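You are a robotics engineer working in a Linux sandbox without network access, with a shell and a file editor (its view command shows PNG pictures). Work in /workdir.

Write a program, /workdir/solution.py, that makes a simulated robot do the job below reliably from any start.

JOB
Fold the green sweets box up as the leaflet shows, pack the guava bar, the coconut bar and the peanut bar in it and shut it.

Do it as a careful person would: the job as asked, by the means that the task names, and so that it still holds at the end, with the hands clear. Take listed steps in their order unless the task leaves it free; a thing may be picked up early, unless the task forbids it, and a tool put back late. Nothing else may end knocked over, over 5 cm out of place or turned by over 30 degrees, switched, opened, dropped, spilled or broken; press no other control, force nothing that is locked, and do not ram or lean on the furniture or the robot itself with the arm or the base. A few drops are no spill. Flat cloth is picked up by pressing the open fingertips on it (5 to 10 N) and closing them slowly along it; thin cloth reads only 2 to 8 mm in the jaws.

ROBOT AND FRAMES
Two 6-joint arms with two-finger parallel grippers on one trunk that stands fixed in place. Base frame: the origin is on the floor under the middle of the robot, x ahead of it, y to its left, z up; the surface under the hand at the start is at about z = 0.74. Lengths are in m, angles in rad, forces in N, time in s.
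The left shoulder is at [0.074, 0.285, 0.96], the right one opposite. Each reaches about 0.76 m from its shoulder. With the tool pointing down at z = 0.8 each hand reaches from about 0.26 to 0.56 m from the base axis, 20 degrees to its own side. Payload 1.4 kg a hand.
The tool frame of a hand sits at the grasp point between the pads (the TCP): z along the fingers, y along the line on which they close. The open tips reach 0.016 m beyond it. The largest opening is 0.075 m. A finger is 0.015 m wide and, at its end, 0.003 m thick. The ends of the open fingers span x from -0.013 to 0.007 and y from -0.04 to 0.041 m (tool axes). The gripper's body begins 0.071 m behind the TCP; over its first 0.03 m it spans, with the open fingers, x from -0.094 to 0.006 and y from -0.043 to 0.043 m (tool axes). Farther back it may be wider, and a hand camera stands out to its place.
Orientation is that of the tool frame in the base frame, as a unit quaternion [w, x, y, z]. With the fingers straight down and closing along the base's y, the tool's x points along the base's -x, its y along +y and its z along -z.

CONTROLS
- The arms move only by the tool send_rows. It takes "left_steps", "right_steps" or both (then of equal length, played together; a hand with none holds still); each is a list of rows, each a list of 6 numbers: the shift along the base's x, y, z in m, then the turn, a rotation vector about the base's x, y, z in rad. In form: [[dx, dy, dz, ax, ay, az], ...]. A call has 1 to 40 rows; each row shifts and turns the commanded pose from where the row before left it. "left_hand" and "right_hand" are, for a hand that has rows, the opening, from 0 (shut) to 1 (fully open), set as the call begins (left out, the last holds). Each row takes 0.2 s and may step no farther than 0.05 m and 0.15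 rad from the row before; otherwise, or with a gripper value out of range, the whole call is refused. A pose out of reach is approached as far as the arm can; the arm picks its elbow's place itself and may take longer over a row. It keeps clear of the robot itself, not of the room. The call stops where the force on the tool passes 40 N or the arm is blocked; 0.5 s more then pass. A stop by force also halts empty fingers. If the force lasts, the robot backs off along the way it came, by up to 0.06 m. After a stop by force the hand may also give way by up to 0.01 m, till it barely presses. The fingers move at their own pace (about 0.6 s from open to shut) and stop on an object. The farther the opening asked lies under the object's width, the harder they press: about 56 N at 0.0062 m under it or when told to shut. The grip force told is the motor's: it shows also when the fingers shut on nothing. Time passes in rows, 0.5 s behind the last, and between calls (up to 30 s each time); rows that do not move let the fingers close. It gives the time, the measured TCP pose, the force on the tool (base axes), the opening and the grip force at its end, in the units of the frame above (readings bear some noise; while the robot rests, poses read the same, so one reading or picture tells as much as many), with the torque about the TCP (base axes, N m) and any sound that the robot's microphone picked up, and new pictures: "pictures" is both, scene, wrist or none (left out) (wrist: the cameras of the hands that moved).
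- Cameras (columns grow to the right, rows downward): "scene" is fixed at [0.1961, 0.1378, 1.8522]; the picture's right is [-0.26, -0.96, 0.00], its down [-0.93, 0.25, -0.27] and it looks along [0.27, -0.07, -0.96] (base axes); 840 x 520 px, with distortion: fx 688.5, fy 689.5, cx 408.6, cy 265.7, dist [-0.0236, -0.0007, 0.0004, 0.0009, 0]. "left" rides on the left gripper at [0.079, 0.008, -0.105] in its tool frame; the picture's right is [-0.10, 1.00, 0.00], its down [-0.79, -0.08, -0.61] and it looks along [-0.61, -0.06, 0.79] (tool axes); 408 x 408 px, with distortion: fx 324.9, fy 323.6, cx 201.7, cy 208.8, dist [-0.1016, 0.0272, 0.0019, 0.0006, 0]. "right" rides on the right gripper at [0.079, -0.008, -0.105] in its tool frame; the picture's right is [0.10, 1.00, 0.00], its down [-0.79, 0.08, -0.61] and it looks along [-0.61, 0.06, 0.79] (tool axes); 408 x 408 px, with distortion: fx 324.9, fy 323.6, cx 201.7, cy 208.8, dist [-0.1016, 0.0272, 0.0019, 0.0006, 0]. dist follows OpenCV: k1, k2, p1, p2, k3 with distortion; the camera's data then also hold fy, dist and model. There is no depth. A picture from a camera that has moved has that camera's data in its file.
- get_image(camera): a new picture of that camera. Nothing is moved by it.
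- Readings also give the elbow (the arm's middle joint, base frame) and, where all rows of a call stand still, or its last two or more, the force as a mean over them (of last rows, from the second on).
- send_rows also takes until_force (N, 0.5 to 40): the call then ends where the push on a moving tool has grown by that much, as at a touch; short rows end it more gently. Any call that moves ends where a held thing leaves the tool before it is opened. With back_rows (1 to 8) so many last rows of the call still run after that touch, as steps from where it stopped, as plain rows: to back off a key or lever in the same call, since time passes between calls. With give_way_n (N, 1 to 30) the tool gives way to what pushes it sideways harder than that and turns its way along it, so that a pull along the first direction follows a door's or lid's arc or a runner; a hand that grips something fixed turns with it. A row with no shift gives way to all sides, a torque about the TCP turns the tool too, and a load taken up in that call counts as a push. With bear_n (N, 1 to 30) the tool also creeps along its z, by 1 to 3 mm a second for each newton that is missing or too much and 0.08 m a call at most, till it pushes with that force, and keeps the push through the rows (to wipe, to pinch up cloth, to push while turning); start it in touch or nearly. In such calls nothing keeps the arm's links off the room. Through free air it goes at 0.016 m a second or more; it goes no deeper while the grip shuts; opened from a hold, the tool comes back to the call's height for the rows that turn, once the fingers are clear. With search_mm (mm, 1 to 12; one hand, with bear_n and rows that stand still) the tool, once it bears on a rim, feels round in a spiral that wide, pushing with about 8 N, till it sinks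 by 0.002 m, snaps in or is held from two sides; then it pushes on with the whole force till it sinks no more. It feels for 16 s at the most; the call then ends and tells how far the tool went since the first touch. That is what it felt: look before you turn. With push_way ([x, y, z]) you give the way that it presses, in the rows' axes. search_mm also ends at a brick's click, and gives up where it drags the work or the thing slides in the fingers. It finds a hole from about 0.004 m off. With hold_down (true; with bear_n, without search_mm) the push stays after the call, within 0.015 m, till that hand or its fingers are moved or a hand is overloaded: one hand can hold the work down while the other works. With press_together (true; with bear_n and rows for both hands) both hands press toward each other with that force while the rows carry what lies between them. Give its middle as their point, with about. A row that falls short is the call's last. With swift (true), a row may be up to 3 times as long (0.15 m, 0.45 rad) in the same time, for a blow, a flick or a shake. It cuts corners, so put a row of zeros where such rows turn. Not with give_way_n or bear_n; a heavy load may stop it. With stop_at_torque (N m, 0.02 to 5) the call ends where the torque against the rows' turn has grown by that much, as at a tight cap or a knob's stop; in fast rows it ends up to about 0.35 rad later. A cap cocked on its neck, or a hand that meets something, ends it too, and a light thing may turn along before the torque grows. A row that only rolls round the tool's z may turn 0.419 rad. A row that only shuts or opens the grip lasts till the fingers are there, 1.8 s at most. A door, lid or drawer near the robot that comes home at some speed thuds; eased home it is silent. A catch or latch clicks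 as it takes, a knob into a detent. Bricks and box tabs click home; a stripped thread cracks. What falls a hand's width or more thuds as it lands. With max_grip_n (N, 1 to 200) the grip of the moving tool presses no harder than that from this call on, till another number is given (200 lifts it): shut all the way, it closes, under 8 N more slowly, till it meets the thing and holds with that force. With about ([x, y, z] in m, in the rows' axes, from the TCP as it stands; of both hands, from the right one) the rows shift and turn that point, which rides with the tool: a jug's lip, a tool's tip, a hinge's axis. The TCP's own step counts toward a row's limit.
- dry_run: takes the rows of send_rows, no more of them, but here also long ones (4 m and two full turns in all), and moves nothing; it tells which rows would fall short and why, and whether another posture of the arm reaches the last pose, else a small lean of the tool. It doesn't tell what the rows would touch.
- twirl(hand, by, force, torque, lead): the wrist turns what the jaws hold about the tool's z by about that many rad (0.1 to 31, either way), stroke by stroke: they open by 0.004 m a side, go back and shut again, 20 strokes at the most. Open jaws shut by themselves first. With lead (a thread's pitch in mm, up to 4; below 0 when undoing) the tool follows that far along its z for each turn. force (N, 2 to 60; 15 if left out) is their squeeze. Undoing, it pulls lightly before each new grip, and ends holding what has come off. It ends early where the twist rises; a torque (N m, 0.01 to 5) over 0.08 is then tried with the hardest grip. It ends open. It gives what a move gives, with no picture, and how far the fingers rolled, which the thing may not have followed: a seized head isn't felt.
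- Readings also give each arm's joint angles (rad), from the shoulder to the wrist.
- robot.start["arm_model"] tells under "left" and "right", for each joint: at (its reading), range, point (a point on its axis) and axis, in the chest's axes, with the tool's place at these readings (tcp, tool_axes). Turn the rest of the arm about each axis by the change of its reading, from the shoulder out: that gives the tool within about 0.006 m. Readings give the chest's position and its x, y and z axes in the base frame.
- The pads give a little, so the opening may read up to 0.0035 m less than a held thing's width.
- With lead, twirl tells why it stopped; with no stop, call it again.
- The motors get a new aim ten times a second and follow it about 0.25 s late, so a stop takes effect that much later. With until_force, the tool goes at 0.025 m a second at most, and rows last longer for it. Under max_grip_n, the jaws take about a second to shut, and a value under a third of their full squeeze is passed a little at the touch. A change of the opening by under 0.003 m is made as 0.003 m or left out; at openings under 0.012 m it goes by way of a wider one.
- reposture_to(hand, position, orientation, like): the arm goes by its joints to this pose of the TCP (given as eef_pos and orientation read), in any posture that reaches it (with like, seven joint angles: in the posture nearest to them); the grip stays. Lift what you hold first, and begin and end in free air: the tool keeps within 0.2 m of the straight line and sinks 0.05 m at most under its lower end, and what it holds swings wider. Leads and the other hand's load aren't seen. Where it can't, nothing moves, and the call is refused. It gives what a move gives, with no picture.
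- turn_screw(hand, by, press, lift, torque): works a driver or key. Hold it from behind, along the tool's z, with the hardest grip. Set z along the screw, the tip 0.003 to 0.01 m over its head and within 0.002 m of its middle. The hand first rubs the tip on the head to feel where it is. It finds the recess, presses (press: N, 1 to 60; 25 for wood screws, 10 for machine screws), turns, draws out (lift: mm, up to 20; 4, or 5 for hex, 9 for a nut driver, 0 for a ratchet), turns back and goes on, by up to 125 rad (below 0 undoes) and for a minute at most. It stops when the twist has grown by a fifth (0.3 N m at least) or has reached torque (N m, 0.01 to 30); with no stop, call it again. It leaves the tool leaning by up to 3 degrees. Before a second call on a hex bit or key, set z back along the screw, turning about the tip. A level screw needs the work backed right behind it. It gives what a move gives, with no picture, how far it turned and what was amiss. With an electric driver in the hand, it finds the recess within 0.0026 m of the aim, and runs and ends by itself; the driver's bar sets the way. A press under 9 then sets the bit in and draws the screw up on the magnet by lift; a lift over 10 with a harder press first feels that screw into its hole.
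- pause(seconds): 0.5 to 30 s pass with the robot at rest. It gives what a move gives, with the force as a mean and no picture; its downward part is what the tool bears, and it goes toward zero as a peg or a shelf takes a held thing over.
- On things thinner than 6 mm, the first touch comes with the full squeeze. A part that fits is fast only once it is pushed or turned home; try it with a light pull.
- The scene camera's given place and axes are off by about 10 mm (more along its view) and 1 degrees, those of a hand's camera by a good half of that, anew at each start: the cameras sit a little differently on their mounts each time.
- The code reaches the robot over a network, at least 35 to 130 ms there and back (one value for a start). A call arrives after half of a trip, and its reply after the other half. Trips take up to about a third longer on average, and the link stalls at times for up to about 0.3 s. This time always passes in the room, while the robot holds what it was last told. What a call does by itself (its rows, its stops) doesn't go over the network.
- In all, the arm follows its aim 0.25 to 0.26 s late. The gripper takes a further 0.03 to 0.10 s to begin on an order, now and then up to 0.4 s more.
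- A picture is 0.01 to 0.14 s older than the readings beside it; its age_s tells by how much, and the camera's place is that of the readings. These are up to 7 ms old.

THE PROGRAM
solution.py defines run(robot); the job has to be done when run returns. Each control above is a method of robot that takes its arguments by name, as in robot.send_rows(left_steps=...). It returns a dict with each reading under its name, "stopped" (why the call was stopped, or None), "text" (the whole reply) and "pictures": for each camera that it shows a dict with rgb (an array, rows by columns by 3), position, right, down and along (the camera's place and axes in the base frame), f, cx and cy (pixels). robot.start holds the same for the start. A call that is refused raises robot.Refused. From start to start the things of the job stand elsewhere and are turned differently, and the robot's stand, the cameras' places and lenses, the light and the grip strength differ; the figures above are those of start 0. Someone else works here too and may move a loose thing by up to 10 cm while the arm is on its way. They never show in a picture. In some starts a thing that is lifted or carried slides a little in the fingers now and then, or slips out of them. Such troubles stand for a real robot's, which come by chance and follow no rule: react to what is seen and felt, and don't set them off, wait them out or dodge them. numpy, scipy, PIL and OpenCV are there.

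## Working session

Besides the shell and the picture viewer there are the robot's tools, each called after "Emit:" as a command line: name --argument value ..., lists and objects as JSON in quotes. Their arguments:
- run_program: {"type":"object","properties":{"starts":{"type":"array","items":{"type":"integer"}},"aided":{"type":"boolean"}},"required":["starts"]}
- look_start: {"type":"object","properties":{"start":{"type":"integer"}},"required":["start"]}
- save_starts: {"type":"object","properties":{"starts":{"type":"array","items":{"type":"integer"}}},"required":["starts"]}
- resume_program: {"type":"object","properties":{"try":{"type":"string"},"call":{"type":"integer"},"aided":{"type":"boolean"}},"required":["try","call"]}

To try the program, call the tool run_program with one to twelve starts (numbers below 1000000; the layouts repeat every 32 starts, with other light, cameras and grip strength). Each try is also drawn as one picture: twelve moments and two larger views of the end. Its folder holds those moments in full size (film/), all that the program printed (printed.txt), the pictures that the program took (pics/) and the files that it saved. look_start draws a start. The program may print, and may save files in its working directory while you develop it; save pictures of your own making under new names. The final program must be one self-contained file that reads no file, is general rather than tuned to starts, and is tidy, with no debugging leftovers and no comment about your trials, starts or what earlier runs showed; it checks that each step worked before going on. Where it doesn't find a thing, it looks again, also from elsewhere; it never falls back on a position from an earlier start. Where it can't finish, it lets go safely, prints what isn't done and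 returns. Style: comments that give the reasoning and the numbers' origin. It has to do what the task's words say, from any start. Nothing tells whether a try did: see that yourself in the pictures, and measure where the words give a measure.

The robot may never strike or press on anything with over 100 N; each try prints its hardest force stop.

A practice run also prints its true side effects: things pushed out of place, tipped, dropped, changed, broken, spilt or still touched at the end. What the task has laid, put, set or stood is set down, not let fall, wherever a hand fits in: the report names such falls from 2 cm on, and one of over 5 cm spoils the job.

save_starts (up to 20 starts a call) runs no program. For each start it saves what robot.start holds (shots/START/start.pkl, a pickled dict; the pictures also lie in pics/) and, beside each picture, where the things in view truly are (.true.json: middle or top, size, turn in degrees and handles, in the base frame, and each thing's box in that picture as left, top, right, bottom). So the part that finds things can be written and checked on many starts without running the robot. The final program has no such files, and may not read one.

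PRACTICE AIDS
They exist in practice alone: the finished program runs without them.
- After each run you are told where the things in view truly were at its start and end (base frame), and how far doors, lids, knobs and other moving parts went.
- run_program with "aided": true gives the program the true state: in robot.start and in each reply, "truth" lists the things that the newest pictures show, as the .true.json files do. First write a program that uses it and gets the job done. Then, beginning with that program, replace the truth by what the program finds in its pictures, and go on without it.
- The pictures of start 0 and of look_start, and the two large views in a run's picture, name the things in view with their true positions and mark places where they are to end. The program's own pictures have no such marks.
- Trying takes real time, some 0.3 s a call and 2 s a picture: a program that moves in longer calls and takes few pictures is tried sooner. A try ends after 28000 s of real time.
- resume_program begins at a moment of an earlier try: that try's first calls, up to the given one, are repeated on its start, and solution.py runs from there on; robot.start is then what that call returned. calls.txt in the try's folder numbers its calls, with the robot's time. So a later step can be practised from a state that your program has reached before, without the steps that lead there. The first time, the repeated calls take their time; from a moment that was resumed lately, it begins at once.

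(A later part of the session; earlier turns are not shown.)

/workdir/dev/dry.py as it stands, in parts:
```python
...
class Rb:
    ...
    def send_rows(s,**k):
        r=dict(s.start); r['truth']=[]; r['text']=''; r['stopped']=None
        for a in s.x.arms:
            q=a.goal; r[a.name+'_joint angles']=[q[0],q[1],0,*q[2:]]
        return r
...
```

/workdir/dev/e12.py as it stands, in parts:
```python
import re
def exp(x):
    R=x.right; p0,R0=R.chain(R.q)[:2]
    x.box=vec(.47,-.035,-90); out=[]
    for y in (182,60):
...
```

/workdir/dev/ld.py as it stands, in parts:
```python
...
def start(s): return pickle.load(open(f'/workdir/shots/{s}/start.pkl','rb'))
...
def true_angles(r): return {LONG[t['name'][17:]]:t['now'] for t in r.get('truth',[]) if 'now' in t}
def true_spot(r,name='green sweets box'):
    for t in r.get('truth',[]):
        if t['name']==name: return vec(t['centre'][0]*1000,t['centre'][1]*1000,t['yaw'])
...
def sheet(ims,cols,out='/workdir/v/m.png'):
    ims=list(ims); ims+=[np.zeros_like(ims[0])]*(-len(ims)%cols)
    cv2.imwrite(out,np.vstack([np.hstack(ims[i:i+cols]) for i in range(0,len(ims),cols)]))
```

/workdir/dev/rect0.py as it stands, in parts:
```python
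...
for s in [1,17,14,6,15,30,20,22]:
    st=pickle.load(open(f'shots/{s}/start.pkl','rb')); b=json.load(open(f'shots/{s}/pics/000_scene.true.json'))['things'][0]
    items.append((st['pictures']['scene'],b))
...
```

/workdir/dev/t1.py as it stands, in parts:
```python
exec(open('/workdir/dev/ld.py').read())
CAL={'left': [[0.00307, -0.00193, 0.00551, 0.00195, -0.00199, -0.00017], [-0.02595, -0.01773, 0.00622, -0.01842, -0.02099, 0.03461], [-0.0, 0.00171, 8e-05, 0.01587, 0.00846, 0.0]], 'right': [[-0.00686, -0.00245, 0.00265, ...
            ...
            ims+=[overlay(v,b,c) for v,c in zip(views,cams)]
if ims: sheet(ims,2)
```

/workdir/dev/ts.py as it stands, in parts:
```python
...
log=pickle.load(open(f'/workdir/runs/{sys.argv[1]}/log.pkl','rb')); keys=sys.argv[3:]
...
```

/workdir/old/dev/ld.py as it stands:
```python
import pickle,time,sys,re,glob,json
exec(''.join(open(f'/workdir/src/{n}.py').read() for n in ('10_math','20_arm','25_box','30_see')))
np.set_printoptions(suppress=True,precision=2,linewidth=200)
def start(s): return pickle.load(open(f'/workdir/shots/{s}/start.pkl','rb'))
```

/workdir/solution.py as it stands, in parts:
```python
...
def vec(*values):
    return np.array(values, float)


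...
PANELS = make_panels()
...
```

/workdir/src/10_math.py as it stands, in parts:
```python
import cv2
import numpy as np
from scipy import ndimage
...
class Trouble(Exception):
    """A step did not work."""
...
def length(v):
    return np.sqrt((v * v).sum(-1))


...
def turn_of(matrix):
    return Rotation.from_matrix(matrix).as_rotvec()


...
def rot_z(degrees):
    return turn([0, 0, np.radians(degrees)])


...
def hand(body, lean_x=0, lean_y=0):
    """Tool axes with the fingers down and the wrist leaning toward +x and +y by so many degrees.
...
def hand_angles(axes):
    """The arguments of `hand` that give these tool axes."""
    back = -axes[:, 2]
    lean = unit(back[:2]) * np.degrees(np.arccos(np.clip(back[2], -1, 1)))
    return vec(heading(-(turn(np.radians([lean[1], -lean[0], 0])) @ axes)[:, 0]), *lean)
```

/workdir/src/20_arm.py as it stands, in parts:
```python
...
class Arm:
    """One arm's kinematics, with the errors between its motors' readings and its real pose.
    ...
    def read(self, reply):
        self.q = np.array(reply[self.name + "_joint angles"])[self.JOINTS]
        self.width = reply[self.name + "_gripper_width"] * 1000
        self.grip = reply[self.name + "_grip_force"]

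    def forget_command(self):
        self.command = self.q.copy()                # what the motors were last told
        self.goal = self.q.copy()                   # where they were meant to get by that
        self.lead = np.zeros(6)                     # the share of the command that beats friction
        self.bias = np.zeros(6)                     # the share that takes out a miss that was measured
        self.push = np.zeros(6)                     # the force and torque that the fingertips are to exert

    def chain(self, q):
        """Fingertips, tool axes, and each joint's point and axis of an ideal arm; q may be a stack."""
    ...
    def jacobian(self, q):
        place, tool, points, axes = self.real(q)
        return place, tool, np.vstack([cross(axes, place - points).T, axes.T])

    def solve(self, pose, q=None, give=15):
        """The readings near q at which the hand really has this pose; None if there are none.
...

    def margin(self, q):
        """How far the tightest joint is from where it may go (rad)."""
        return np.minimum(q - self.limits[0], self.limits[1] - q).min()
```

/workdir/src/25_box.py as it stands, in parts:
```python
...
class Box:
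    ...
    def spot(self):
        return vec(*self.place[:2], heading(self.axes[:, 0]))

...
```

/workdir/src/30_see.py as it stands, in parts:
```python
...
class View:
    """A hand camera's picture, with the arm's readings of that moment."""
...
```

```bash
cd /workdir; cat dev/hand.py; cat dev/cal1.py dev/tcal.py dev/e4.py 2>/dev/null | head -120; ls runs | tr '\n' ' '
```

```text
# offline clearance checker: hand point cloud against panels
def _cloud(open_mm,side):
    pts=[];nm=[]
    def add(n,p): pts.extend(p); nm.extend([n]*len(p))
    zs=np.r_[np.arange(16,-20,-3.),np.arange(-20,-72,-5.)]
    xs=np.interp(-zs,[-16,0,22,42,50,72],[-4,-19,-43,-75,-94,-94])
    for z,x0 in zip(zs,xs):
        t=3+.22*(16-z)
        for s in (-1,1):
            n='tip' if z>-5 else 'fin'
            y0=s*open_mm/2
            X=np.linspace(x0,7,max(2,int((7-x0)/5)+1))
            tt=np.minimum(t,3+(X-x0)*.6+ (t if z<-48 else 0))
            add(n,[(x,y0+s*u,z) for x,u in zip(X,tt)]); 
            if open_mm>3: add(n,[(x,y0,z) for x in X])
            add(n,[(7,y0+s*u,z) for u in np.linspace(0,t,max(2,int(t/4)+1))]); add(n,[(x0,y0,z)])
    def box(n,lo,hi,d=7):
        g=[np.linspace(a,b,max(2,int((b-a)/d)+1)) for a,b in zip(lo,hi)]
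        G=np.stack(np.meshgrid(*g),-1).reshape(-1,3); on=((G==lo)|(G==hi)).any(1); add(n,G[on].tolist())
    box('body',(-94,-43,-88),(7,43,-71))
    for z in np.arange(-95,-200,-8): add('motor',[(-44+31*np.cos(a),31*np.sin(a),z) for a in np.arange(0,6.28,.25)])
    box('cam',(70,8*side-15,-132),(100,8*side+15,-100)); add('boom',[(x,8*side*max(x,0)/79+dy,-123) for x in range(-10,72,4) for dy in (-4,4)])
    return np.array(nm),np.array(pts)*MM
_C={}
def cloud(open_mm,side):
    k=(round(open_mm),side)
    if k not in _C: _C[k]=_cloud(*k)
    return _C[k]
def pdist(P,poly):
    a=poly[:,:2]; b=np.roll(a,-1,0); d=b-a; w=P[:,None,:2]-a
    t=np.clip((w*d).sum(2)/(d*d).sum(1),0,1); e=np.linalg.norm(w-t[...,None]*d,axis=2).min(1)
    cr=((a[:,1]>P[:,None,1])!=(b[:,1]>P[:,None,1]))&(P[:,None,0]<a[:,0]+d[:,0]*(P[:,None,1]-a[:,1])/(d[:,1]+1e-12))
    e=np.where(cr.sum(1)%2==1,0,e)
    return np.hypot(e,np.abs(P[:,2]-CARD/2))-CARD/2
def nm(k): return k if isinstance(k,str) else ('R' if k[1]>0 else 'L')+k[0].replace(' ','')
def clear(tip,Rm,angles,open_mm=0,side=1,lim=10):
    """tip (mm) and tool axes in the box frame -> close (part,panel) pairs in mm"""
    names,pts=cloud(open_mm,side); W=np.array(tip)*MM+(pts-TIP)@Rm.T; out={}
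    for k,(ax,sh) in fold(angles).items():
        loc=(W-sh)@ax; poly=PANELS[k][3]
        near=((loc>poly.min(0)-lim*MM-CARD)&(loc<poly.max(0)+lim*MM+CARD)).all(1)
        if not near.any(): continue
        d=pdist(loc[near],poly)/MM
        for n in set(names[near]):
            m=d[names[near]==n].min()
            if m<lim: out[n+'/'+nm(k)]=round(float(m))
    for n in ('fin','body','motor','cam'):
        m=W[names==n,2].min()/MM
        if m<lim: out[n+'/table']=round(float(m))
    return out
def hand(body,lx=0,ly=0):
    """body side toward yaw `body` (box frame); the hand leans by lx toward +x and ly toward +y (degrees)"""
    return turn(np.radians([-ly,lx,0]))@rot_z(body)@DOWN
def mir(Rm): return np.diag([-1.,1,1])@Rm@np.diag([1.,-1,1])
from fit0 import *
from bk import *
V=pickle.load(open('v/views2.pkl','rb'))
def grav(K,q):
    p,R,pts,axs=K.fk(q)
    ms=[(1.2,(pts[1]+pts[2])/2,1),(1.0,(pts[2]+pts[3])/2,2),(.4,pts[4],3),(.35,pts[5],4),(.6,p+R@[-.044,0,-.1],5)]
    return np.array([sum(m*np.cross(c-pts[j],[0,0,-9.81])@axs[j] for m,c,k in ms if k>=j) for j in range(6)])
for mode in ('none','off','off+grav'):
 print(mode)
 for s in (17,30,15):
  for h in ('left','right'):
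    vs=[v for v in V if v['s']==s and v['h']==h]; K=Kin(vs[0]['am'][h])
    D=[]
    for v in vs:
        r=v['r']; q=np.array(r[h+'_joint angles'])[Kin.J]; p=np.array(r[h+'_eef_pos']); R=quat(r[h+'_orientation'])
        c=v['c']; Rc=Rot.from_matrix(np.array([c['right'],c['down'],c['along']]).T).as_matrix()
        p0,R0,J=K.jac(q)
        D.append((q,p,R,R.T@(c['position']-p),R.T@Rc,v['Rb']@v['t']+v['cb'],v['Rb']@v['R'],p0,R0,grav(K,q),v['cb']))
    mt=np.mean([d[3] for d in D],0); mR=Rot.from_matrix([d[4] for d in D]).mean().as_matrix()
    if mode=='none': print('  fk err',np.std([d[7]-d[1] for d in D],0)*1e3,'mount',mt,np.std([d[3] for d in D],0))
    def f(x,raw=False):
        out=[]
        for q,p,R,_,_,tc,Rc,p0,R0,g,cb in D:
            dq=x[9:15]*(mode!='none')+x[15:21]*g*(mode=='off+grav')
            p1,R1,_,_=K.fk(q+dq); p1=p1-p0+p; R1=R1@R0.T@R
            t=p1+R1@(mt+x[:3]); Rr=R1@rv(x[3:6])@mR
            B=rv([0,0,x[8]]); tc=B@(tc-cb)+cb+[x[6],x[7],0]; Rc=B@Rc
            a=R1@([0,0,.0]-(mt+x[:3])); e=logR(Rc@Rr.T)
            out.append(np.r_[(tc-t+np.cross(e,a))*1e3,np.degrees(e)*4])
        if raw: return np.array(out)
        return np.r_[np.ravel(out),x[:3]/.006,x[3:6]/.012,x[6:8]/.0005,x[8]/.005,x[9:15]/.03,x[15:21]/.02]
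    r=least_squares(f,np.zeros(21)); x=r.x; e=f(x,True).std(0)
    print(s,h[0],len(D),'res mm',e[:3].round(1),'deg',(e[3:]/4).round(2),'mount',(x[:3]*1e3).round(1),np.degrees(x[3:6]).round(1),'dq',np.degrees(x[9:15]).round(1),'c',(x[15:21]*1e3).round(1))
import pickle,time,sys
exec(''.join(open(f'/workdir/src/{n}.py').read() for n in ('10_math','20_arm','30_see')))
np.set_printoptions(suppress=True,precision=2,linewidth=200)
for s in map(int,sys.argv[1:]):
    L=pickle.load(open(f'runs/004_start{s}/log.pkl','rb')); arms=[Arm(h,L[0]) for h in HANDS]
    b=L[0]['truth'][0]; blank=vec(*b['centre'][:2],b['yaw']); o=vec(*blank[:2],TABLE); B=rot_z(blank[2])
    views=[]; tips={}; t=time.time()
    for a in arms:
        P=[]
        for r in L:
            p=r.get('pictures',{}).get(a.name)
            if p is None: continue
            P.append(p); a.read(r); c=a.camera(); F=fit_flat(p,(B.T@(c[0]-o),B.T@c[1]))
            if F: views.append((a,a.q,p,*F))
        tips[a.name]=find_fingertips(P)
    t1=time.time()
    print(s,len(views),blank.tolist(),[np.round(v,4).tolist() for v in calibrate(arms,views,tips,blank)],t1-t,time.time()-t1)
    for a in arms: print(a.name,tips[a.name].ravel(),a.mount[:3]*1e3,np.degrees(a.mount[3:]),np.degrees(a.offset),a.sag*1e3)
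    print({a.name:[np.round(v,5).tolist() for v in (a.mount,a.offset,a.sag)] for a in arms})
def exp(x):
    L,R=x.left,x.right; rng=np.random.default_rng(0)
    x.move(L,(vec(.36,.25,.95),tool(-30,15)),opening=0); x.move(R,(vec(.36,-.25,.95),tool(30,15)),opening=0)
    # arm-arm limits
    D=[]; t0=time.time()
    while len(D)<260:
        c=vec(rng.uniform(.3,.46),rng.uniform(-.06,.06),rng.uniform(.76,.84)); P={}
        for a in x.arms:
            Rr=rot_z(-a.side*rng.uniform(-10,110))@rot_y(-rng.uniform(-5,50))@rot_z(rng.uniform(-110,110))@DOWN
            P[a]=(c+rng.normal(size=3)*[.04,.02,.025]-a.side*vec(0,.02,0),Rr)
        try:
            G={}
            for a in x.arms:
                far=(P[a][0]+a.side*vec(0,.16,0),P[a][1]); q=x.path(a,[far],.05)[-1]; G[a]=[q]
                for k in range(1,33):
                    q=a.solve(blend(far,P[a],k/32),q)
                    if q is None or a.margin(q)<.05: raise Trouble()
                    G[a].append(q)
        except Trouble: continue
        call={}
        for a in x.arms:
            ps=[a.chain(q)[:2] for q in [a.command]+G[a]]
            call[a.name+'_steps']=[np.r_[n[0]-b[0],turn_of(n[1]@b[1].T)].tolist() for b,n in zip(ps,ps[1:])]
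        try: r=x.robot.dry_run(**call)
        except x.robot.Refused as e: print(e); continue
        D.append(({a.name:G[a] for a in x.arms},r['text']))
        if len(D)<3: print(r['text'][:300],time.time()-t0)
    pickle.dump(D,open('dry.pkl','wb'))
    for H in (tool(30,0),tool(60,30),tool(0,0,35)):
        p=vec(.3,-.25,.74)
        x.move(R,(p+[0,0,.05],H)); x.move(R,(p,H),step=.006)
        K=vec(80,80,80,40,10,10); J=R.jacobian(R.q)[2]; b0=R.bias.copy()
        for i in range(12):
            F=np.r_[rng.normal(size=2)*2.5*(i>0),-rng.uniform(8,18),rng.normal(size=3)*.15*(i>0)]
            R.bias=b0+J.T@F/K; x.play({R:[R.goal]*2}); x.log[-1]['press']=F
        R.bias=b0; x.move(R,(p+[0,0,.05],H))
003_start17 004_start15 004_start17 004_start30 005_start17 006_start17 007_start17 008_start17 009_start17 010_start17 011_start17 012_start17 013_start17 014_start17 015_start17 016_start17 017_start17 018_start17 019_start17 020_start17 021_start17 022_start17 023_start17 024_start17 025_start15 026_start15 027_start15 028_start15 029_start15 030_start15 031_start15 032_start15 033_start15 034_start15 035_start15 036_start15 037_start15 038_start15 039_start15 040_start15 041_start15 042_start15 043_start15 044_start15 045_start15 
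```

```bash
cd /workdir; python dev/t1.py 025:? 027:? 029:? 035:? 038:? 041:? 045:? 
```

```text
[191. 186. 154.]
[212. 208. 175.]
[(4, 2), (8, 2), (17, 1), (19, 1), (27, 1), (29, 1), (31, 1), (35, 1), (36, 1), (37, 1)]
[(39, 2), (41, 2), (42, 2), (43, 2), (44, 2), (45, 2), (46, 2), (47, 2), (48, 1), (49, 1), (50, 1), (52, 1), (53, 2), (54, 2)]
[(48, 2), (49, 2), (51, 1), (57, 1), (61, 1), (68, 1), (73, 3), (77, 2), (78, 2), (79, 2), (82, 2), (83, 2), (84, 2), (88, 3)]
[(97, 1), (101, 2), (102, 2), (103, 2), (106, 2), (107, 2), (108, 2), (111, 2), (112, 2), (116, 2), (117, 2), (121, 1), (122, 1), (123, 1), (125, 2), (126, 2), (127, 2), (128, 2), (129, 2), (130, 2), (131, 2), (132, 3), (133, 2), (135, 2), (136, 2)]
[(147, 1), (154, 1), (156, 1), (157, 1), (158, 1), (160, 2), (161, 2), (162, 2), (163, 2), (164, 2), (165, 2), (166, 2), (168, 2)]
[(186, 1), (200, 1), (216, 1), (230, 1), (234, 2)]
[(241, 1), (246, 2), (247, 2), (249, 2), (251, 2), (252, 2), (255, 1), (263, 1), (267, 2), (268, 2), (270, 2), (272, 2), (273, 2), (276, 1), (277, 1), (281, 1), (282, 1), (283, 1), (284, 1), (285, 1), (286, 1), (287, 1), (288, 1), (289, 1), (290, 1), (291, 1), (293, 3)]
```

```bash
cd /workdir; python dev/t1.py 029:73,88 035:108,132 045:277,293 2>&1 | tail -20
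```

```text
[191. 186. 154.]
[212. 208. 175.]
029 73 0.81 533 [ 0.6 -0.4 -0. ] z0.1 F-2 B2 L-2 RO-2 LO-2 | F89 L-2 B78 LFE-14 RBE-8 T18 RFE-14 LBE-8 0.22s
029 88 0.62 364 [ 0.8  0.5 -0.1] z-0.0  | F73 L-2 B68 LFE-14 RBE88 T18 RFE96 LBE-8 0.17s
035 108 0.80 158 [-2.1 -2.  -0.5] z-1.7 T-6 RFE3 RBE7 | F78 L-2 B69 LFE92 RBE88 T18 RFE96 LBE90 0.14s
035 132 0.72 51 [-2.1  0.6 -0. ] z-1.6 F-2 B5 T8 RFE4 RBE-2 LFE-2 | F90 L-2 B89 LFE92 RBE89 T18 RFE90 LBE76 RO89 RT92 RI71 0.13s
045 277 0.91 215 [ 1.2 -3.  -0.7] z-0.6 B2 T-2 RFE-4 RW5 RT-18 LFE-10 LBE-7 LW-2 | F90 B90 LFE90 RW88 RBE90 LW89 T45 LO90 RFE90 LBE90 RO90 LT82 RT92 RI87 LI97 0.08s
045 293 0.86 421 [ 0.7 -0.6 -0.7] z0.5 B4 L-9 RFE2 RBE-4 RO2 RT-19 LFE2 LBE4 LW5 LO4 LT-14 | F89 L91 B91 LFE90 RW89 RBE90 LW89 T88 LO90 RFE90 LBE90 RO90 LT82 RT92 RI87 LI97 0.15s
```

View /workdir/v/m.png

```text
read_image /workdir/v/m.png failed: ret.returncode=1, ret.stderr=b'convert: the picture is 1632x4896 pixels; each side may be at most 4096\n'
```

```bash
cd /workdir; sed -i 's/if ims: sheet(ims,2)/if ims: sheet([cv2.resize(i,None,fx=.6,fy=.6,interpolation=cv2.INTER_AREA) for i in ims],4)/' dev/t1.py; python dev/t1.py 029:73,88 035:108,132 045:277,293 >/dev/null 2>&1
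```

```text
(no output)
```

View /workdir/v/m.png

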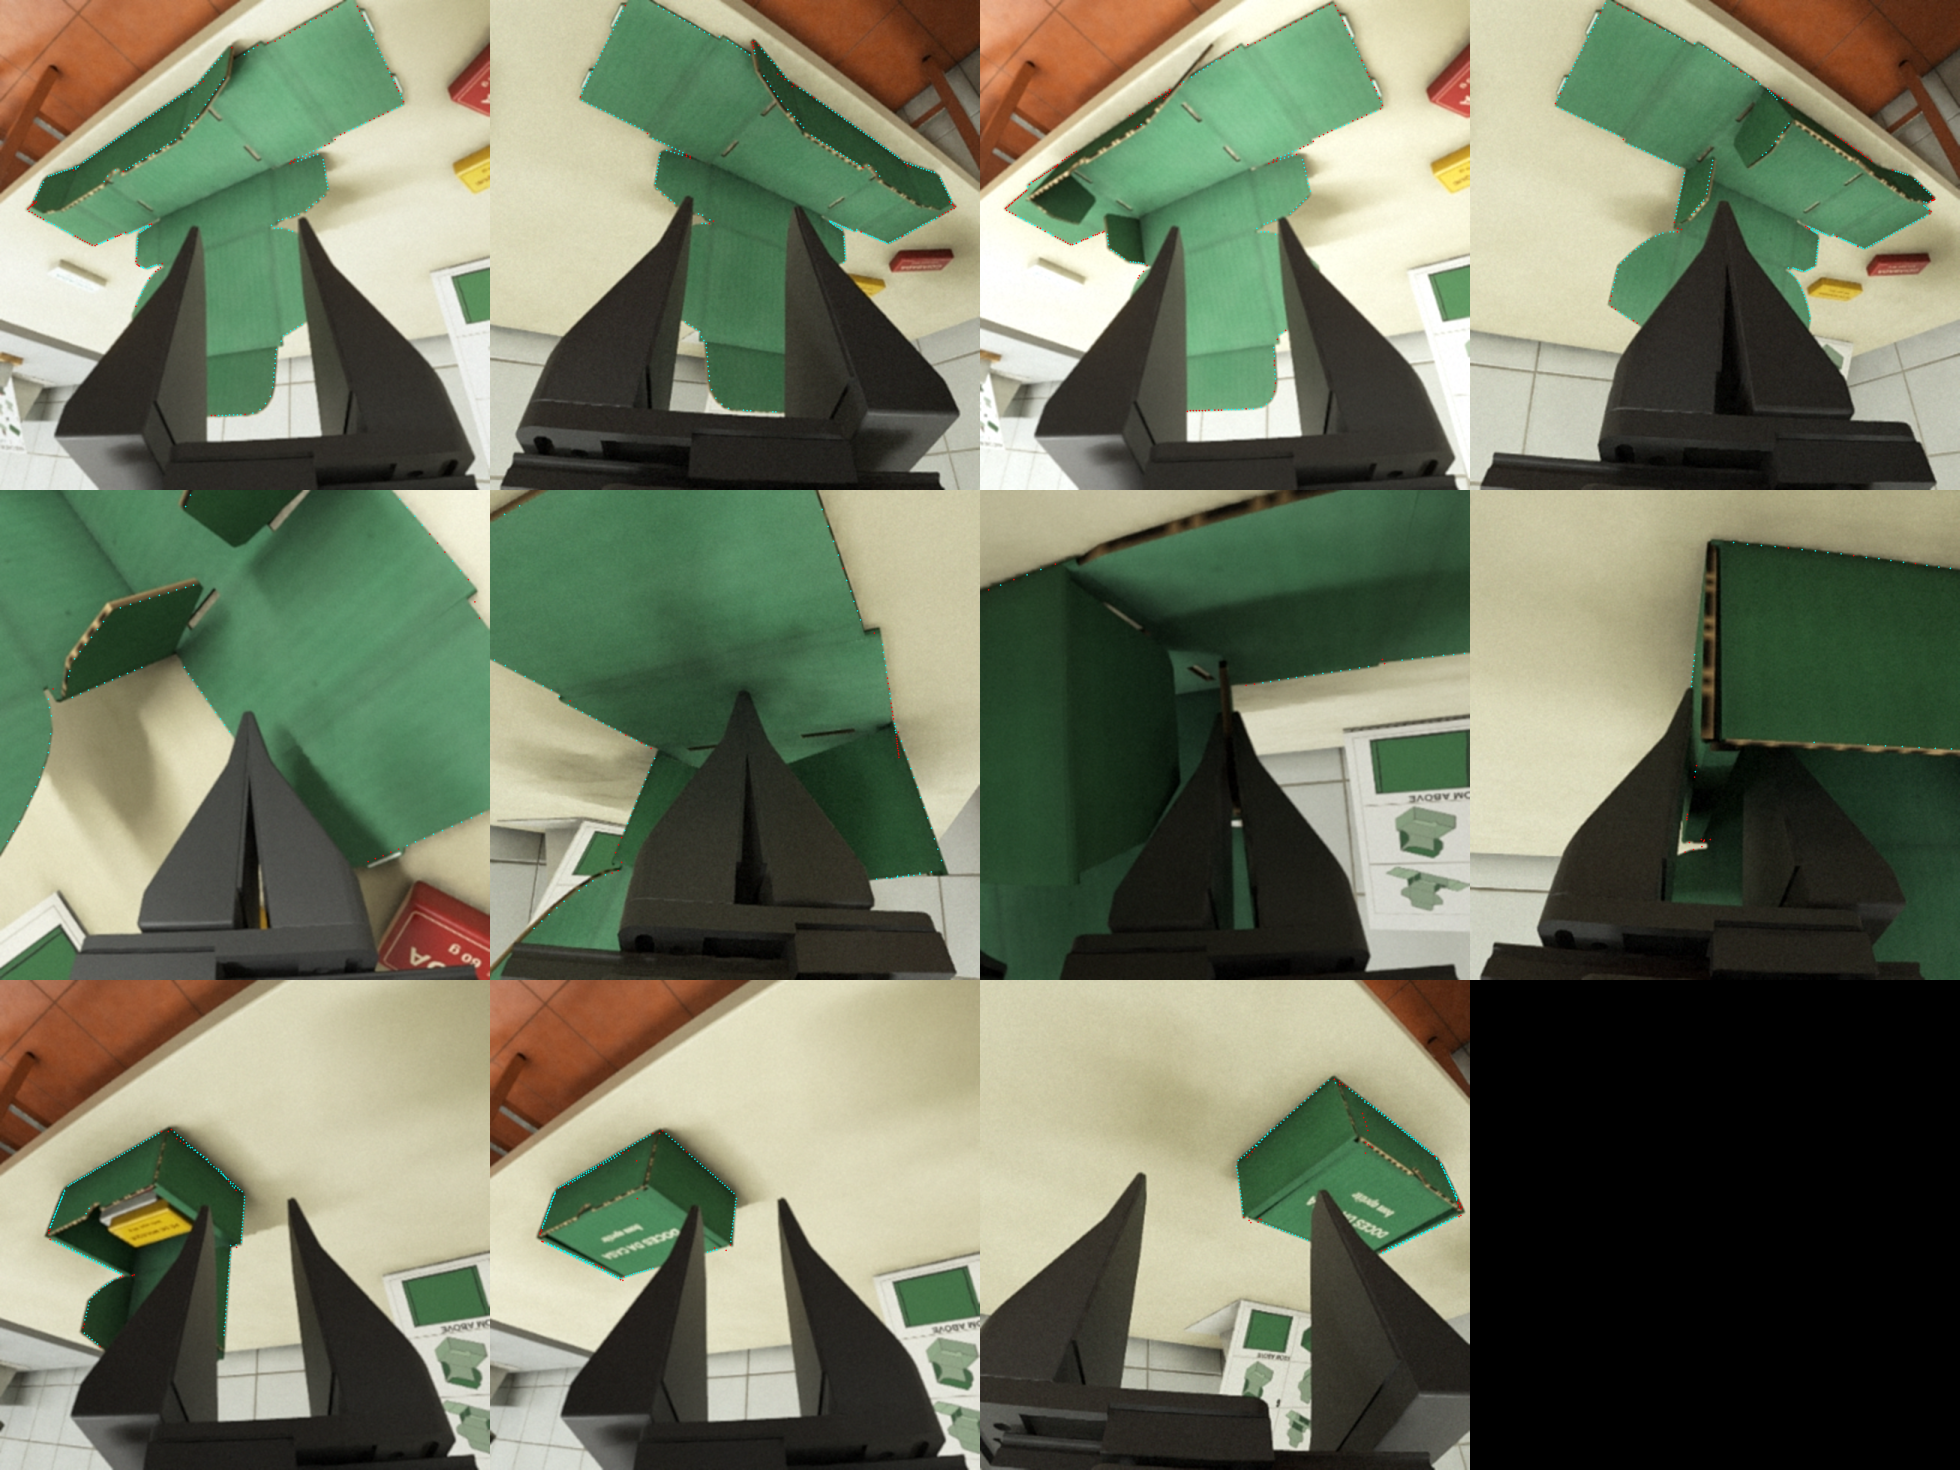

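```bash
cd /workdir; cat > /tmp/a.py <<'E'
import pickle,glob
seen=set()
for f in sorted(glob.glob('runs/*/log.pkl')):
    try: L=pickle.load(open(f,'rb'))
    except Exception as e: continue
    for r in L:
        t=r.get('text','')
        k=(str(r.get('stopped'))[:25], 'short by' in t, str(r.get('heard')))
        if k not in seen:
            seen.add(k); print(f,k); print('   ',' | '.join(l for l in t.split('\n') if not l.startswith(('left_','right_','chest','t:')))[:420])
print(list(r.keys()))
E
python /tmp/a.py; grep -h "stopped:" runs/*/printed.txt | cut -c1-260 | sort | uniq -c | sort -rn | head -12
```

```text
runs/003_start17/log.pkl ('None', False, 'None')
    left joints allow a turn about the tool's z of: [2.094, -2.094] | right joints allow a turn about the tool's z of: [2.094, -2.094]
runs/004_start15/log.pkl ('None', True, 'None')
    right hand out of reach, approached as far as the arm can: row 5 (row 5: joint 4 at its end (1 is at the shoulder); short by 0.008 m and 0.035 rad) | right joints allow a turn about the tool's z of: [1.92, -2.269]
runs/012_start17/log.pkl ('stopped in row 3 (left ha', False, 'None')
    right joints allow a turn about the tool's z of: [2.269, -1.745] | stops so far: 1, the hardest at 40 N | stopped in row 3 (left hand): the force on the tool passed its limit at 40 N (the readings are from after the stop); the commanded pose is now the measured one
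runs/026_start15/log.pkl ('stopped in row 5 (right h', False, 'None')
    right joints allow a turn about the tool's z of: [2.443, -1.745] | stops so far: 1, the hardest at 40 N | stopped in row 5 (right hand): the force on the tool passed its limit at 40 N (the readings are from after the stop); the commanded pose is now the measured one
runs/030_start15/log.pkl ('stopped in row 4 (left ha', False, 'None')
    left joints allow a turn about the tool's z of: [1.222, -2.967] | right joints allow a turn about the tool's z of: [2.443, -1.396] | stops so far: 1, the hardest at 41 N | stopped in row 4 (left hand): the force on the tool passed its limit at 41 N (the readings are from after the stop); the commanded pose is now the measured one
runs/030_start15/log.pkl ('stopped in row 2 (left ha', False, 'None')
    left joints allow a turn about the tool's z of: [1.222, -2.967] | right joints allow a turn about the tool's z of: [1.396, -1.745] | stops so far: 2, the hardest at 46 N | stopped in row 2 (left hand): the force on the tool passed its limit at 46 N (the readings are from after the stop); the commanded pose is now the measured one
runs/037_start15/log.pkl ('None', False, 'click, click')
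    left joints allow a turn about the tool's z of: [2.269, -1.92] | right joints allow a turn about the tool's z of: [0.175, -4.014] | heard: click, click
runs/045_start15/log.pkl ('stopped in row 3 (right h', False, 'None')
    right joints allow a turn about the tool's z of: [3.142, -1.047] | stopped in row 3 (right hand): the held thing left the tool; the commanded pose is now the measured one
['stopped', 'text', 't', 'left_eef_pos', 'left_orientation', 'left_ft_force', 'left_mean force', 'left_moment', 'left_gripper_width', 'left_grip_force', 'left_joint angles', 'left_elbow', 'right_eef_pos', 'right_orientation', 'right_ft_force', 'right_mean force', 'right_moment', 'right_gripper_width', 'right_grip_force', 'right_joint angles', 'right_elbow', "left joints allow a turn about the tool's z of", "right joints allow a turn about the tool's z of", 'chest position', 'chest axes', 'truth', 'pictures', 'cmd', 'goal', 'push']
      2 stopped: None ['right hand out of reach, approached as far as the arm can: row 4 (row 4: the arm would meet the other arm; short by 0.004 m and 0.0 rad)']
      2 stopped: None ['right hand out of reach, approached as far as the arm can: row 10 (row 10: the arm would meet the other arm; short by 0.004 m and 0.0 rad)']
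      1 stopped: stopped in row 5 (right hand): the force on the tool passed its limit at 40 N (the readings are from after the stop); the commanded pose is now the measured one []
      1 stopped: stopped in row 4 (left hand): the force on the tool passed its limit at 41 N (the readings are from after the stop); the commanded pose is now the measured one []
      1 stopped: stopped in row 3 (right hand): the held thing left the tool; the commanded pose is now the measured one []
      1 stopped: stopped in row 3 (left hand): the force on the tool passed its limit at 40 N (the readings are from after the stop); the commanded pose is now the measured one []
      1 stopped: stopped in row 2 (left hand): the force on the tool passed its limit at 46 N (the readings are from after the stop); the commanded pose is now the measured one []
      1 stopped: None ['right hand out of reach, approached as far as the arm can: row 9 (row 9: the arm would meet the other arm; short by 0.004 m and 0.017 rad)']
      1 stopped: None ['right hand out of reach, approached as far as the arm can: row 7 (row 7: the arm would meet the other arm; short by 0.006 m and 0.0 rad)']
      1 stopped: None ['right hand out of reach, approached as far as the arm can: row 6 (row 6: the arm would meet the other arm; short by 0.0 m and 0.087 rad)']
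      1 stopped: None ['right hand out of reach, approached as far as the arm can: row 4 (row 4: the arm would meet the other arm; short by 0.005 m and 0.0 rad)']
      1 stopped: None ['right hand out of reach, approached as far as the arm can: row 3 (row 3: the arm would meet the other arm; short by 0.004 m and 0.0 rad)']
```

```bash
cd /workdir; cat > dev/lay.py <<'E'
exec(open('/workdir/dev/ld.py').read())
ims=[]
def px(p): return np.rint(np.c_[(560-p[:,1])*.3,(820-p[:,0])*.3]).astype(np.int32)
for s in range(32):
    T=json.load(open(f'shots/{s}/pics/000_scene.true.json'))['things']; im=np.full((230,340,3),235,np.uint8)
    for g in range(0,900,100): cv2.line(im,*map(tuple,px(np.array([[g,-600],[g,600]]))),(200,200,200)); 
    for g in range(-500,600,100): cv2.line(im,*map(tuple,px(np.array([[0,g],[900,g]]))),(200,200,200) if g else (120,120,120))
    for t in T:
        if t['name']=='green sweets box':
            b=Box(t['centre'][0]*1000,t['centre'][1]*1000,t['yaw'])
            for n in NAMES: cv2.fillPoly(im,[px(PANELS[n][3]@b.axes.T+b.place)],(80,160,60))
            cv2.putText(im,f'{s}: {b.spot.round()}',(3,14),0,.45,(0,0,0))
        elif t['name'].endswith(' bar'):
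            c=np.array([[42.5,21,0],[-42.5,21,0],[-42.5,-21,0],[42.5,-21,0]])@rot_z(t['yaw']).T+vec(*t['centre'])*1000
            cv2.fillPoly(im,[px(c)],{'g':(0,0,200),'p':(0,190,220),'c':(200,150,0)}[t['name'][0]])
    cv2.rectangle(im,(0,0),(339,229),(0,0,0)); ims.append(im)
sheet(ims,6)
E
python dev/lay.py
```

```text
(no output)
```

View /workdir/v/m.png

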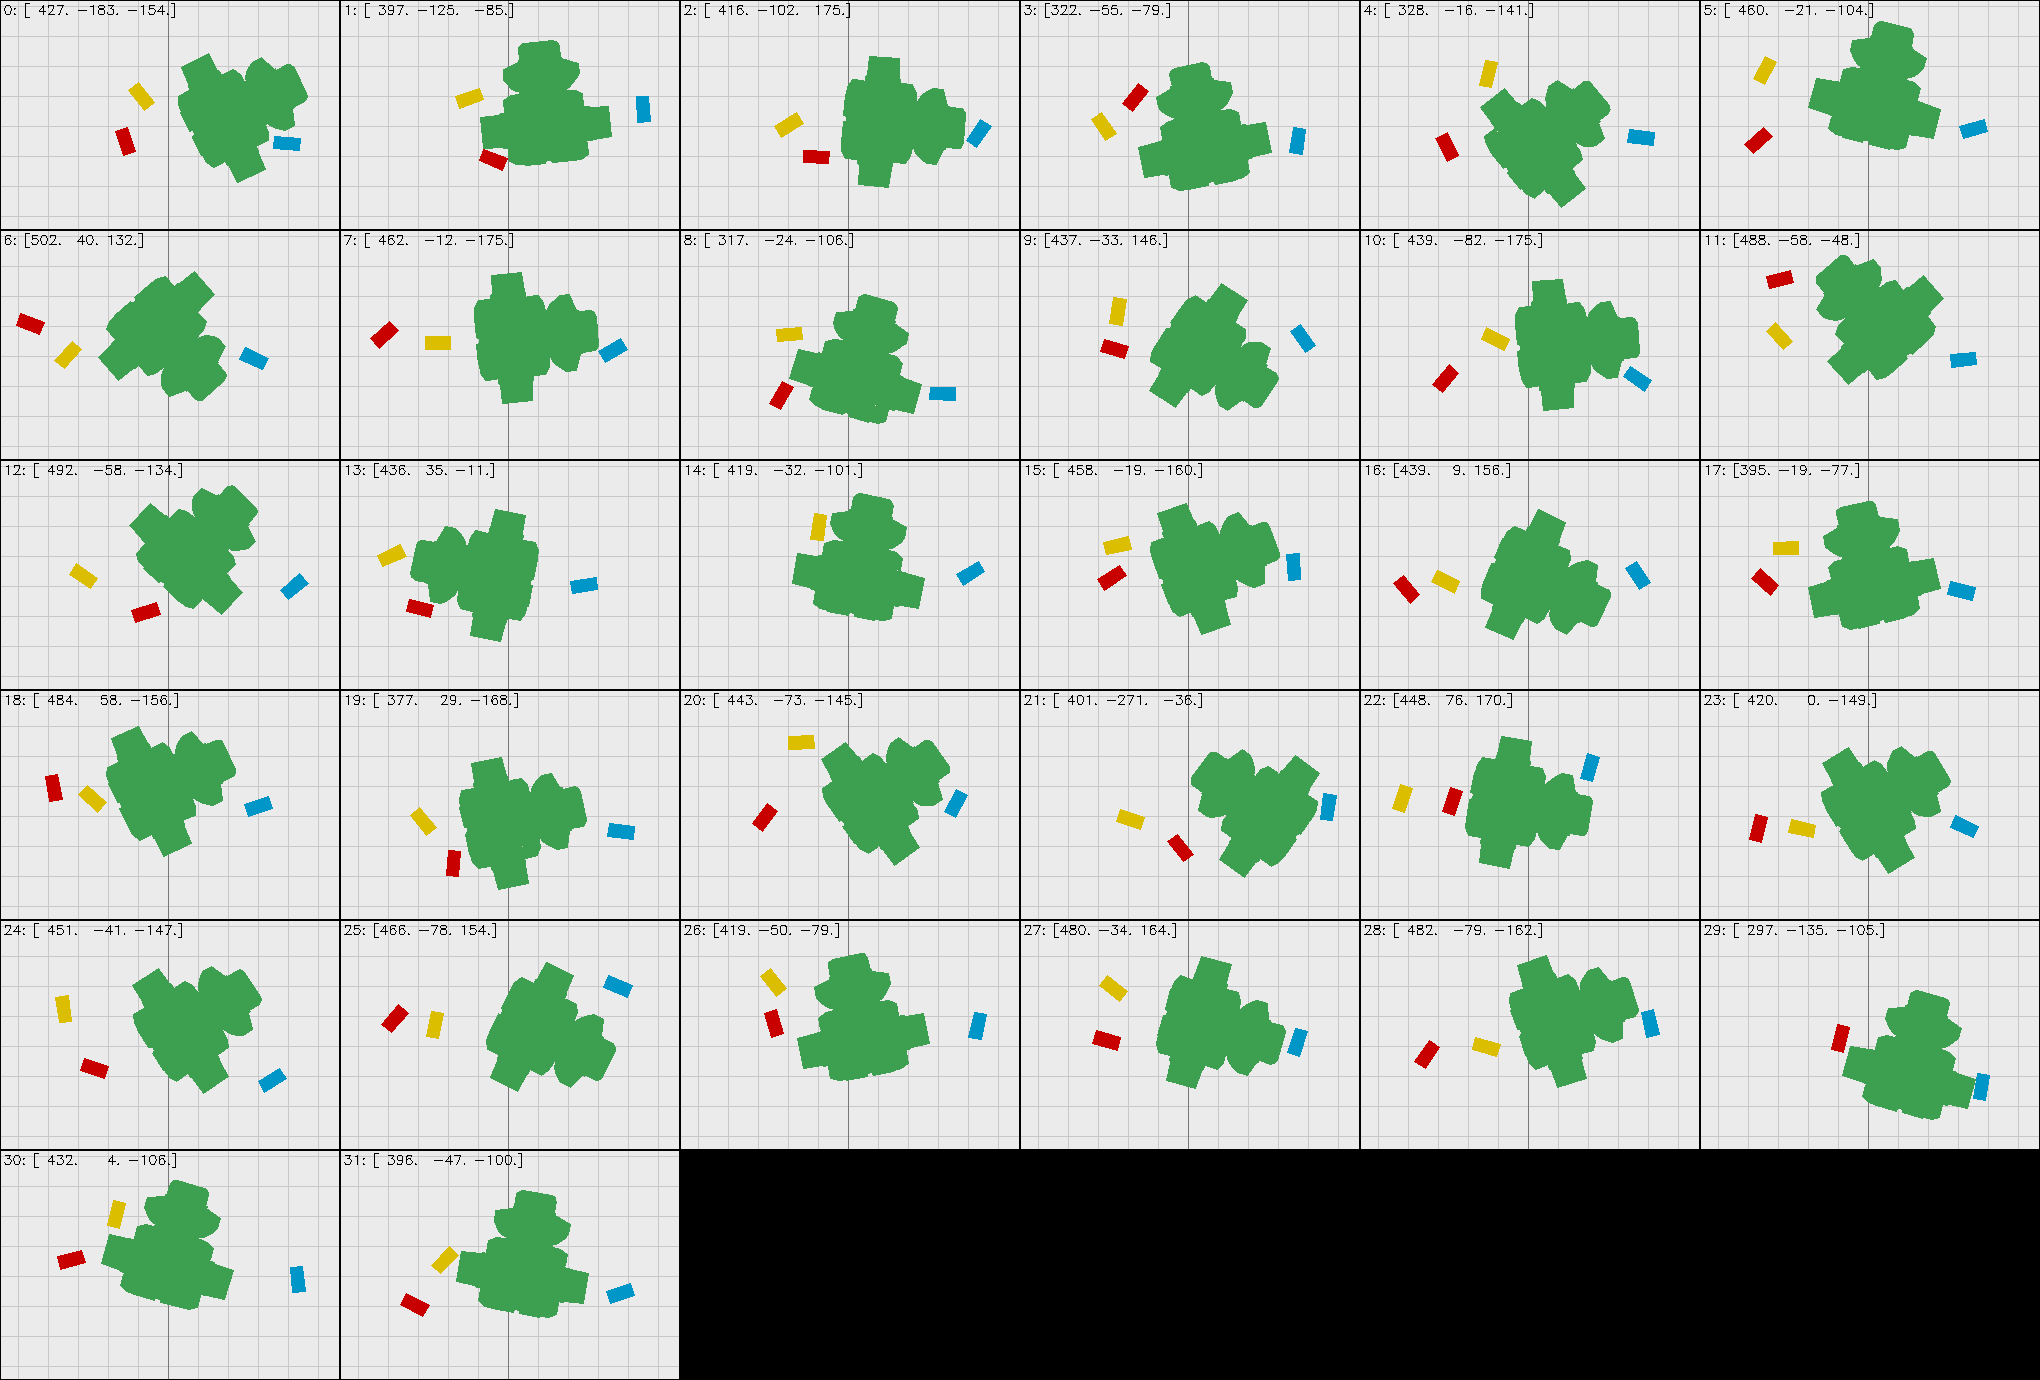

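```bash
cd /workdir; df -h . | tail -1; du -sh runs; cat > src/40_move.py <<'E'
# ---------------------------------------------------------------- moving

def pose(place, axes, force=(0, 0, 0), torque=(0, 0, 0)):
    """Where the fingertips are to be, the tool's axes, and what they are to exert there (N and N mm)."""
    return vec(*place), axes, vec(*force, *torque)


def shifted(start, x=0, y=0, z=0, force=(0, 0, 0)):
    return pose(start[0] + (x, y, z), start[1], force)


class Rig:
    """Both arms: turns the poses that the hands are really to take into rows, and keeps the readings."""

    FAST = 35                       # mm a row through free air

    def __init__(self, robot):
        self.robot = robot
        self.left, self.right = self.arms = [Arm(name, robot.start) for name in ("left", "right")]
        self.heard = ""

    def other(self, arm):
        return self.left if arm is self.right else self.right

    def path(self, arm, poses, step=FAST, ramp=4):
        """Joint readings and pushes along straight lines through the poses, by `step` mm and `ramp` N a row."""
        goals = [(arm.goal, arm.push)]
        place, axes = arm.pose(arm.goal)
        here = np.r_[place, hand_angles(axes)]
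        for place, axes, wanted in poses:
            there, push = np.r_[place, hand_angles(axes)], goals[-1][1]
            # A row may turn 8.6 degrees; slow moves turn more slowly in proportion.
            count = int(max(length((there - here)[:3]) / step, length((there - here)[3:]) / min(6.3, step * 0.7),
                            length((wanted - push)[:3]) / ramp)) + 1
            for share in np.arange(1, count + 1) / count:
                between = here + (there - here) * share
                q = arm.solve((between[:3], hand(*between[3:])), goals[-1][0])
                if q is None:
                    raise Trouble(f"the {arm.name} hand cannot reach {place.round()}")
                goals.append((q, push + (wanted - push) * share))
            here = there
        return goals[1:] or goals

    def play(self, goals, openings=(), wait=0, look=False, **options):
        """Run the arms' lists of goals together; with `look`, return their cameras' views at the end.

        An arm that is pressing on something takes part, so that it keeps its command.
        """
        goals = {arm: [(arm.goal, arm.push)] for arm in self.arms if arm.push.any()} | goals
        total, done = max(map(len, goals.values())) + wait + look, 0
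        while done < total:
            rows, ends = {arm: [] for arm in goals}, []
            while done < total and len(ends) < 36:
                steps = {arm: arm.advance(*path[min(done, len(path) - 1)]) for arm, path in goals.items()}
                parts = int(max(max(length(step[:3]) / 0.048, length(step[3:]) / 0.145) for step in steps.values())) + 1
                for arm, step in steps.items():
                    rows[arm] += [(step / parts).tolist()] * parts
                done += 1
                ends += [done] * parts
            call = {arm.name + "_steps": steps for arm, steps in rows.items()}
            call |= {arm.name + "_hand": float(np.clip(width / 75, 0, 1)) for arm, width in dict(openings).items()}
            if look and done == total:
                call["pictures"] = "wrist"
            try:
                reply = self.robot.send_rows(**call, **options)
            except self.robot.Refused as refusal:
                for arm in goals:
                    arm.forget_command()
                raise Trouble(f"a move was refused: {refusal}")
            for arm in self.arms:
                arm.read(reply)
            self.heard += reply.get("heard") or ""
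            if reply["stopped"] or "short by" in reply["text"]:
                # The robot has dropped the rest of the call and holds the arms where they are.
                for arm in goals:
                    arm.forget_command()
                if "left the tool" not in (reply["stopped"] or ""):
                    raise Trouble("a hand was stopped on its way")
                # Card that springs out from between the fingers ends a call too; that does no harm.
                done = ends[min(int(re.search(r"\d+", reply["stopped"])[0]), len(ends)) - 1] - 1
        return [View(arm, reply["pictures"][arm.name]) for arm in goals] if look else None

    def move(self, arm, *poses, step=FAST, ramp=4, opening=None, **options):
        return self.play({arm: self.path(arm, poses, step, ramp)}, () if opening is None else {arm: opening}, **options)

    def move_both(self, lefts, rights, step=FAST, opening=None, **options):
        goals = {arm: self.path(arm, poses, step) for arm, poses in zip(self.arms, (lefts, rights))}
        return self.play(goals, () if opening is None else dict.fromkeys(self.arms, opening), **options)

    def settle(self, arm):
        """In free air: take out what the hand is off its goal, by correcting the command."""
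        for _ in range(3):
            if length(arm.pose()[0] - arm.pose(arm.goal)[0]) < 1:
                break
            miss = arm.goal - arm.q
            arm.bias = arm.bias + 0.8 * miss
            arm.lead = np.clip(arm.lead + miss, -arm.FRICTION, arm.FRICTION)
            self.move(arm)


E
python - <<'E'
import re
p='/workdir/src/20_arm.py'; s=open(p).read()
s=s.replace('''    def margin(self, q):''','''    def advance(self, q, push):
        """The row that takes the command on to these readings and this push."""
        before = self.chain(self.command)
        # Friction is met by leading each joint in the way that it is going.
        self.lead = np.clip(self.lead + 1.5 * (q - self.goal), -self.FRICTION, self.FRICTION)
        self.goal, self.push, self.command = q, push, q + self.lead + self.bias
        if push.any():
            self.command += self.jacobian(q)[2].T @ push / self.STIFFNESS
        after = self.chain(self.command)
        shift = after[0] - before[0] - (after[1] - before[1])[:, 2] * self.TIP
        return np.r_[shift / 1000, turn_of(after[1] @ before[1].T)]

    def margin(self, q):''')
open(p,'w').write(s)
p='/workdir/src/10_math.py'; s=open(p).read()
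s=s.replace('import cv2\n','import re\n\nimport cv2\n',1)
open(p,'w').write(s)
E
sed -n 1,60p old/src/20_arm.py | grep -n -i "stiff\|fric\|TIP" 
```

```text
/dev/vda        252G  2.4G   79G   3% /
812M	runs
3:TIP = vec(0, 0, 0.016)              # the middle between the fingers' ends, in the tool frame
9:    Poses are (place of the fingertips, tool axes). Calibration fills in `offset`, `sag` and `mount`.
13:    # A joint trails its command by friction over stiffness (rad), as measured in free air.
14:    FRICTION = vec(4, 14, 10, 6, 9, 8) * 1e-3
16:    STIFFNESS = vec(80, 80, 80, 10, 10, 10)     # N m per rad, from pressing on the table
34:        self.lead = np.zeros(6)                     # the share of the command that beats friction
36:        self.push = np.zeros(6)                     # force and torque that the fingertips are to exert
```

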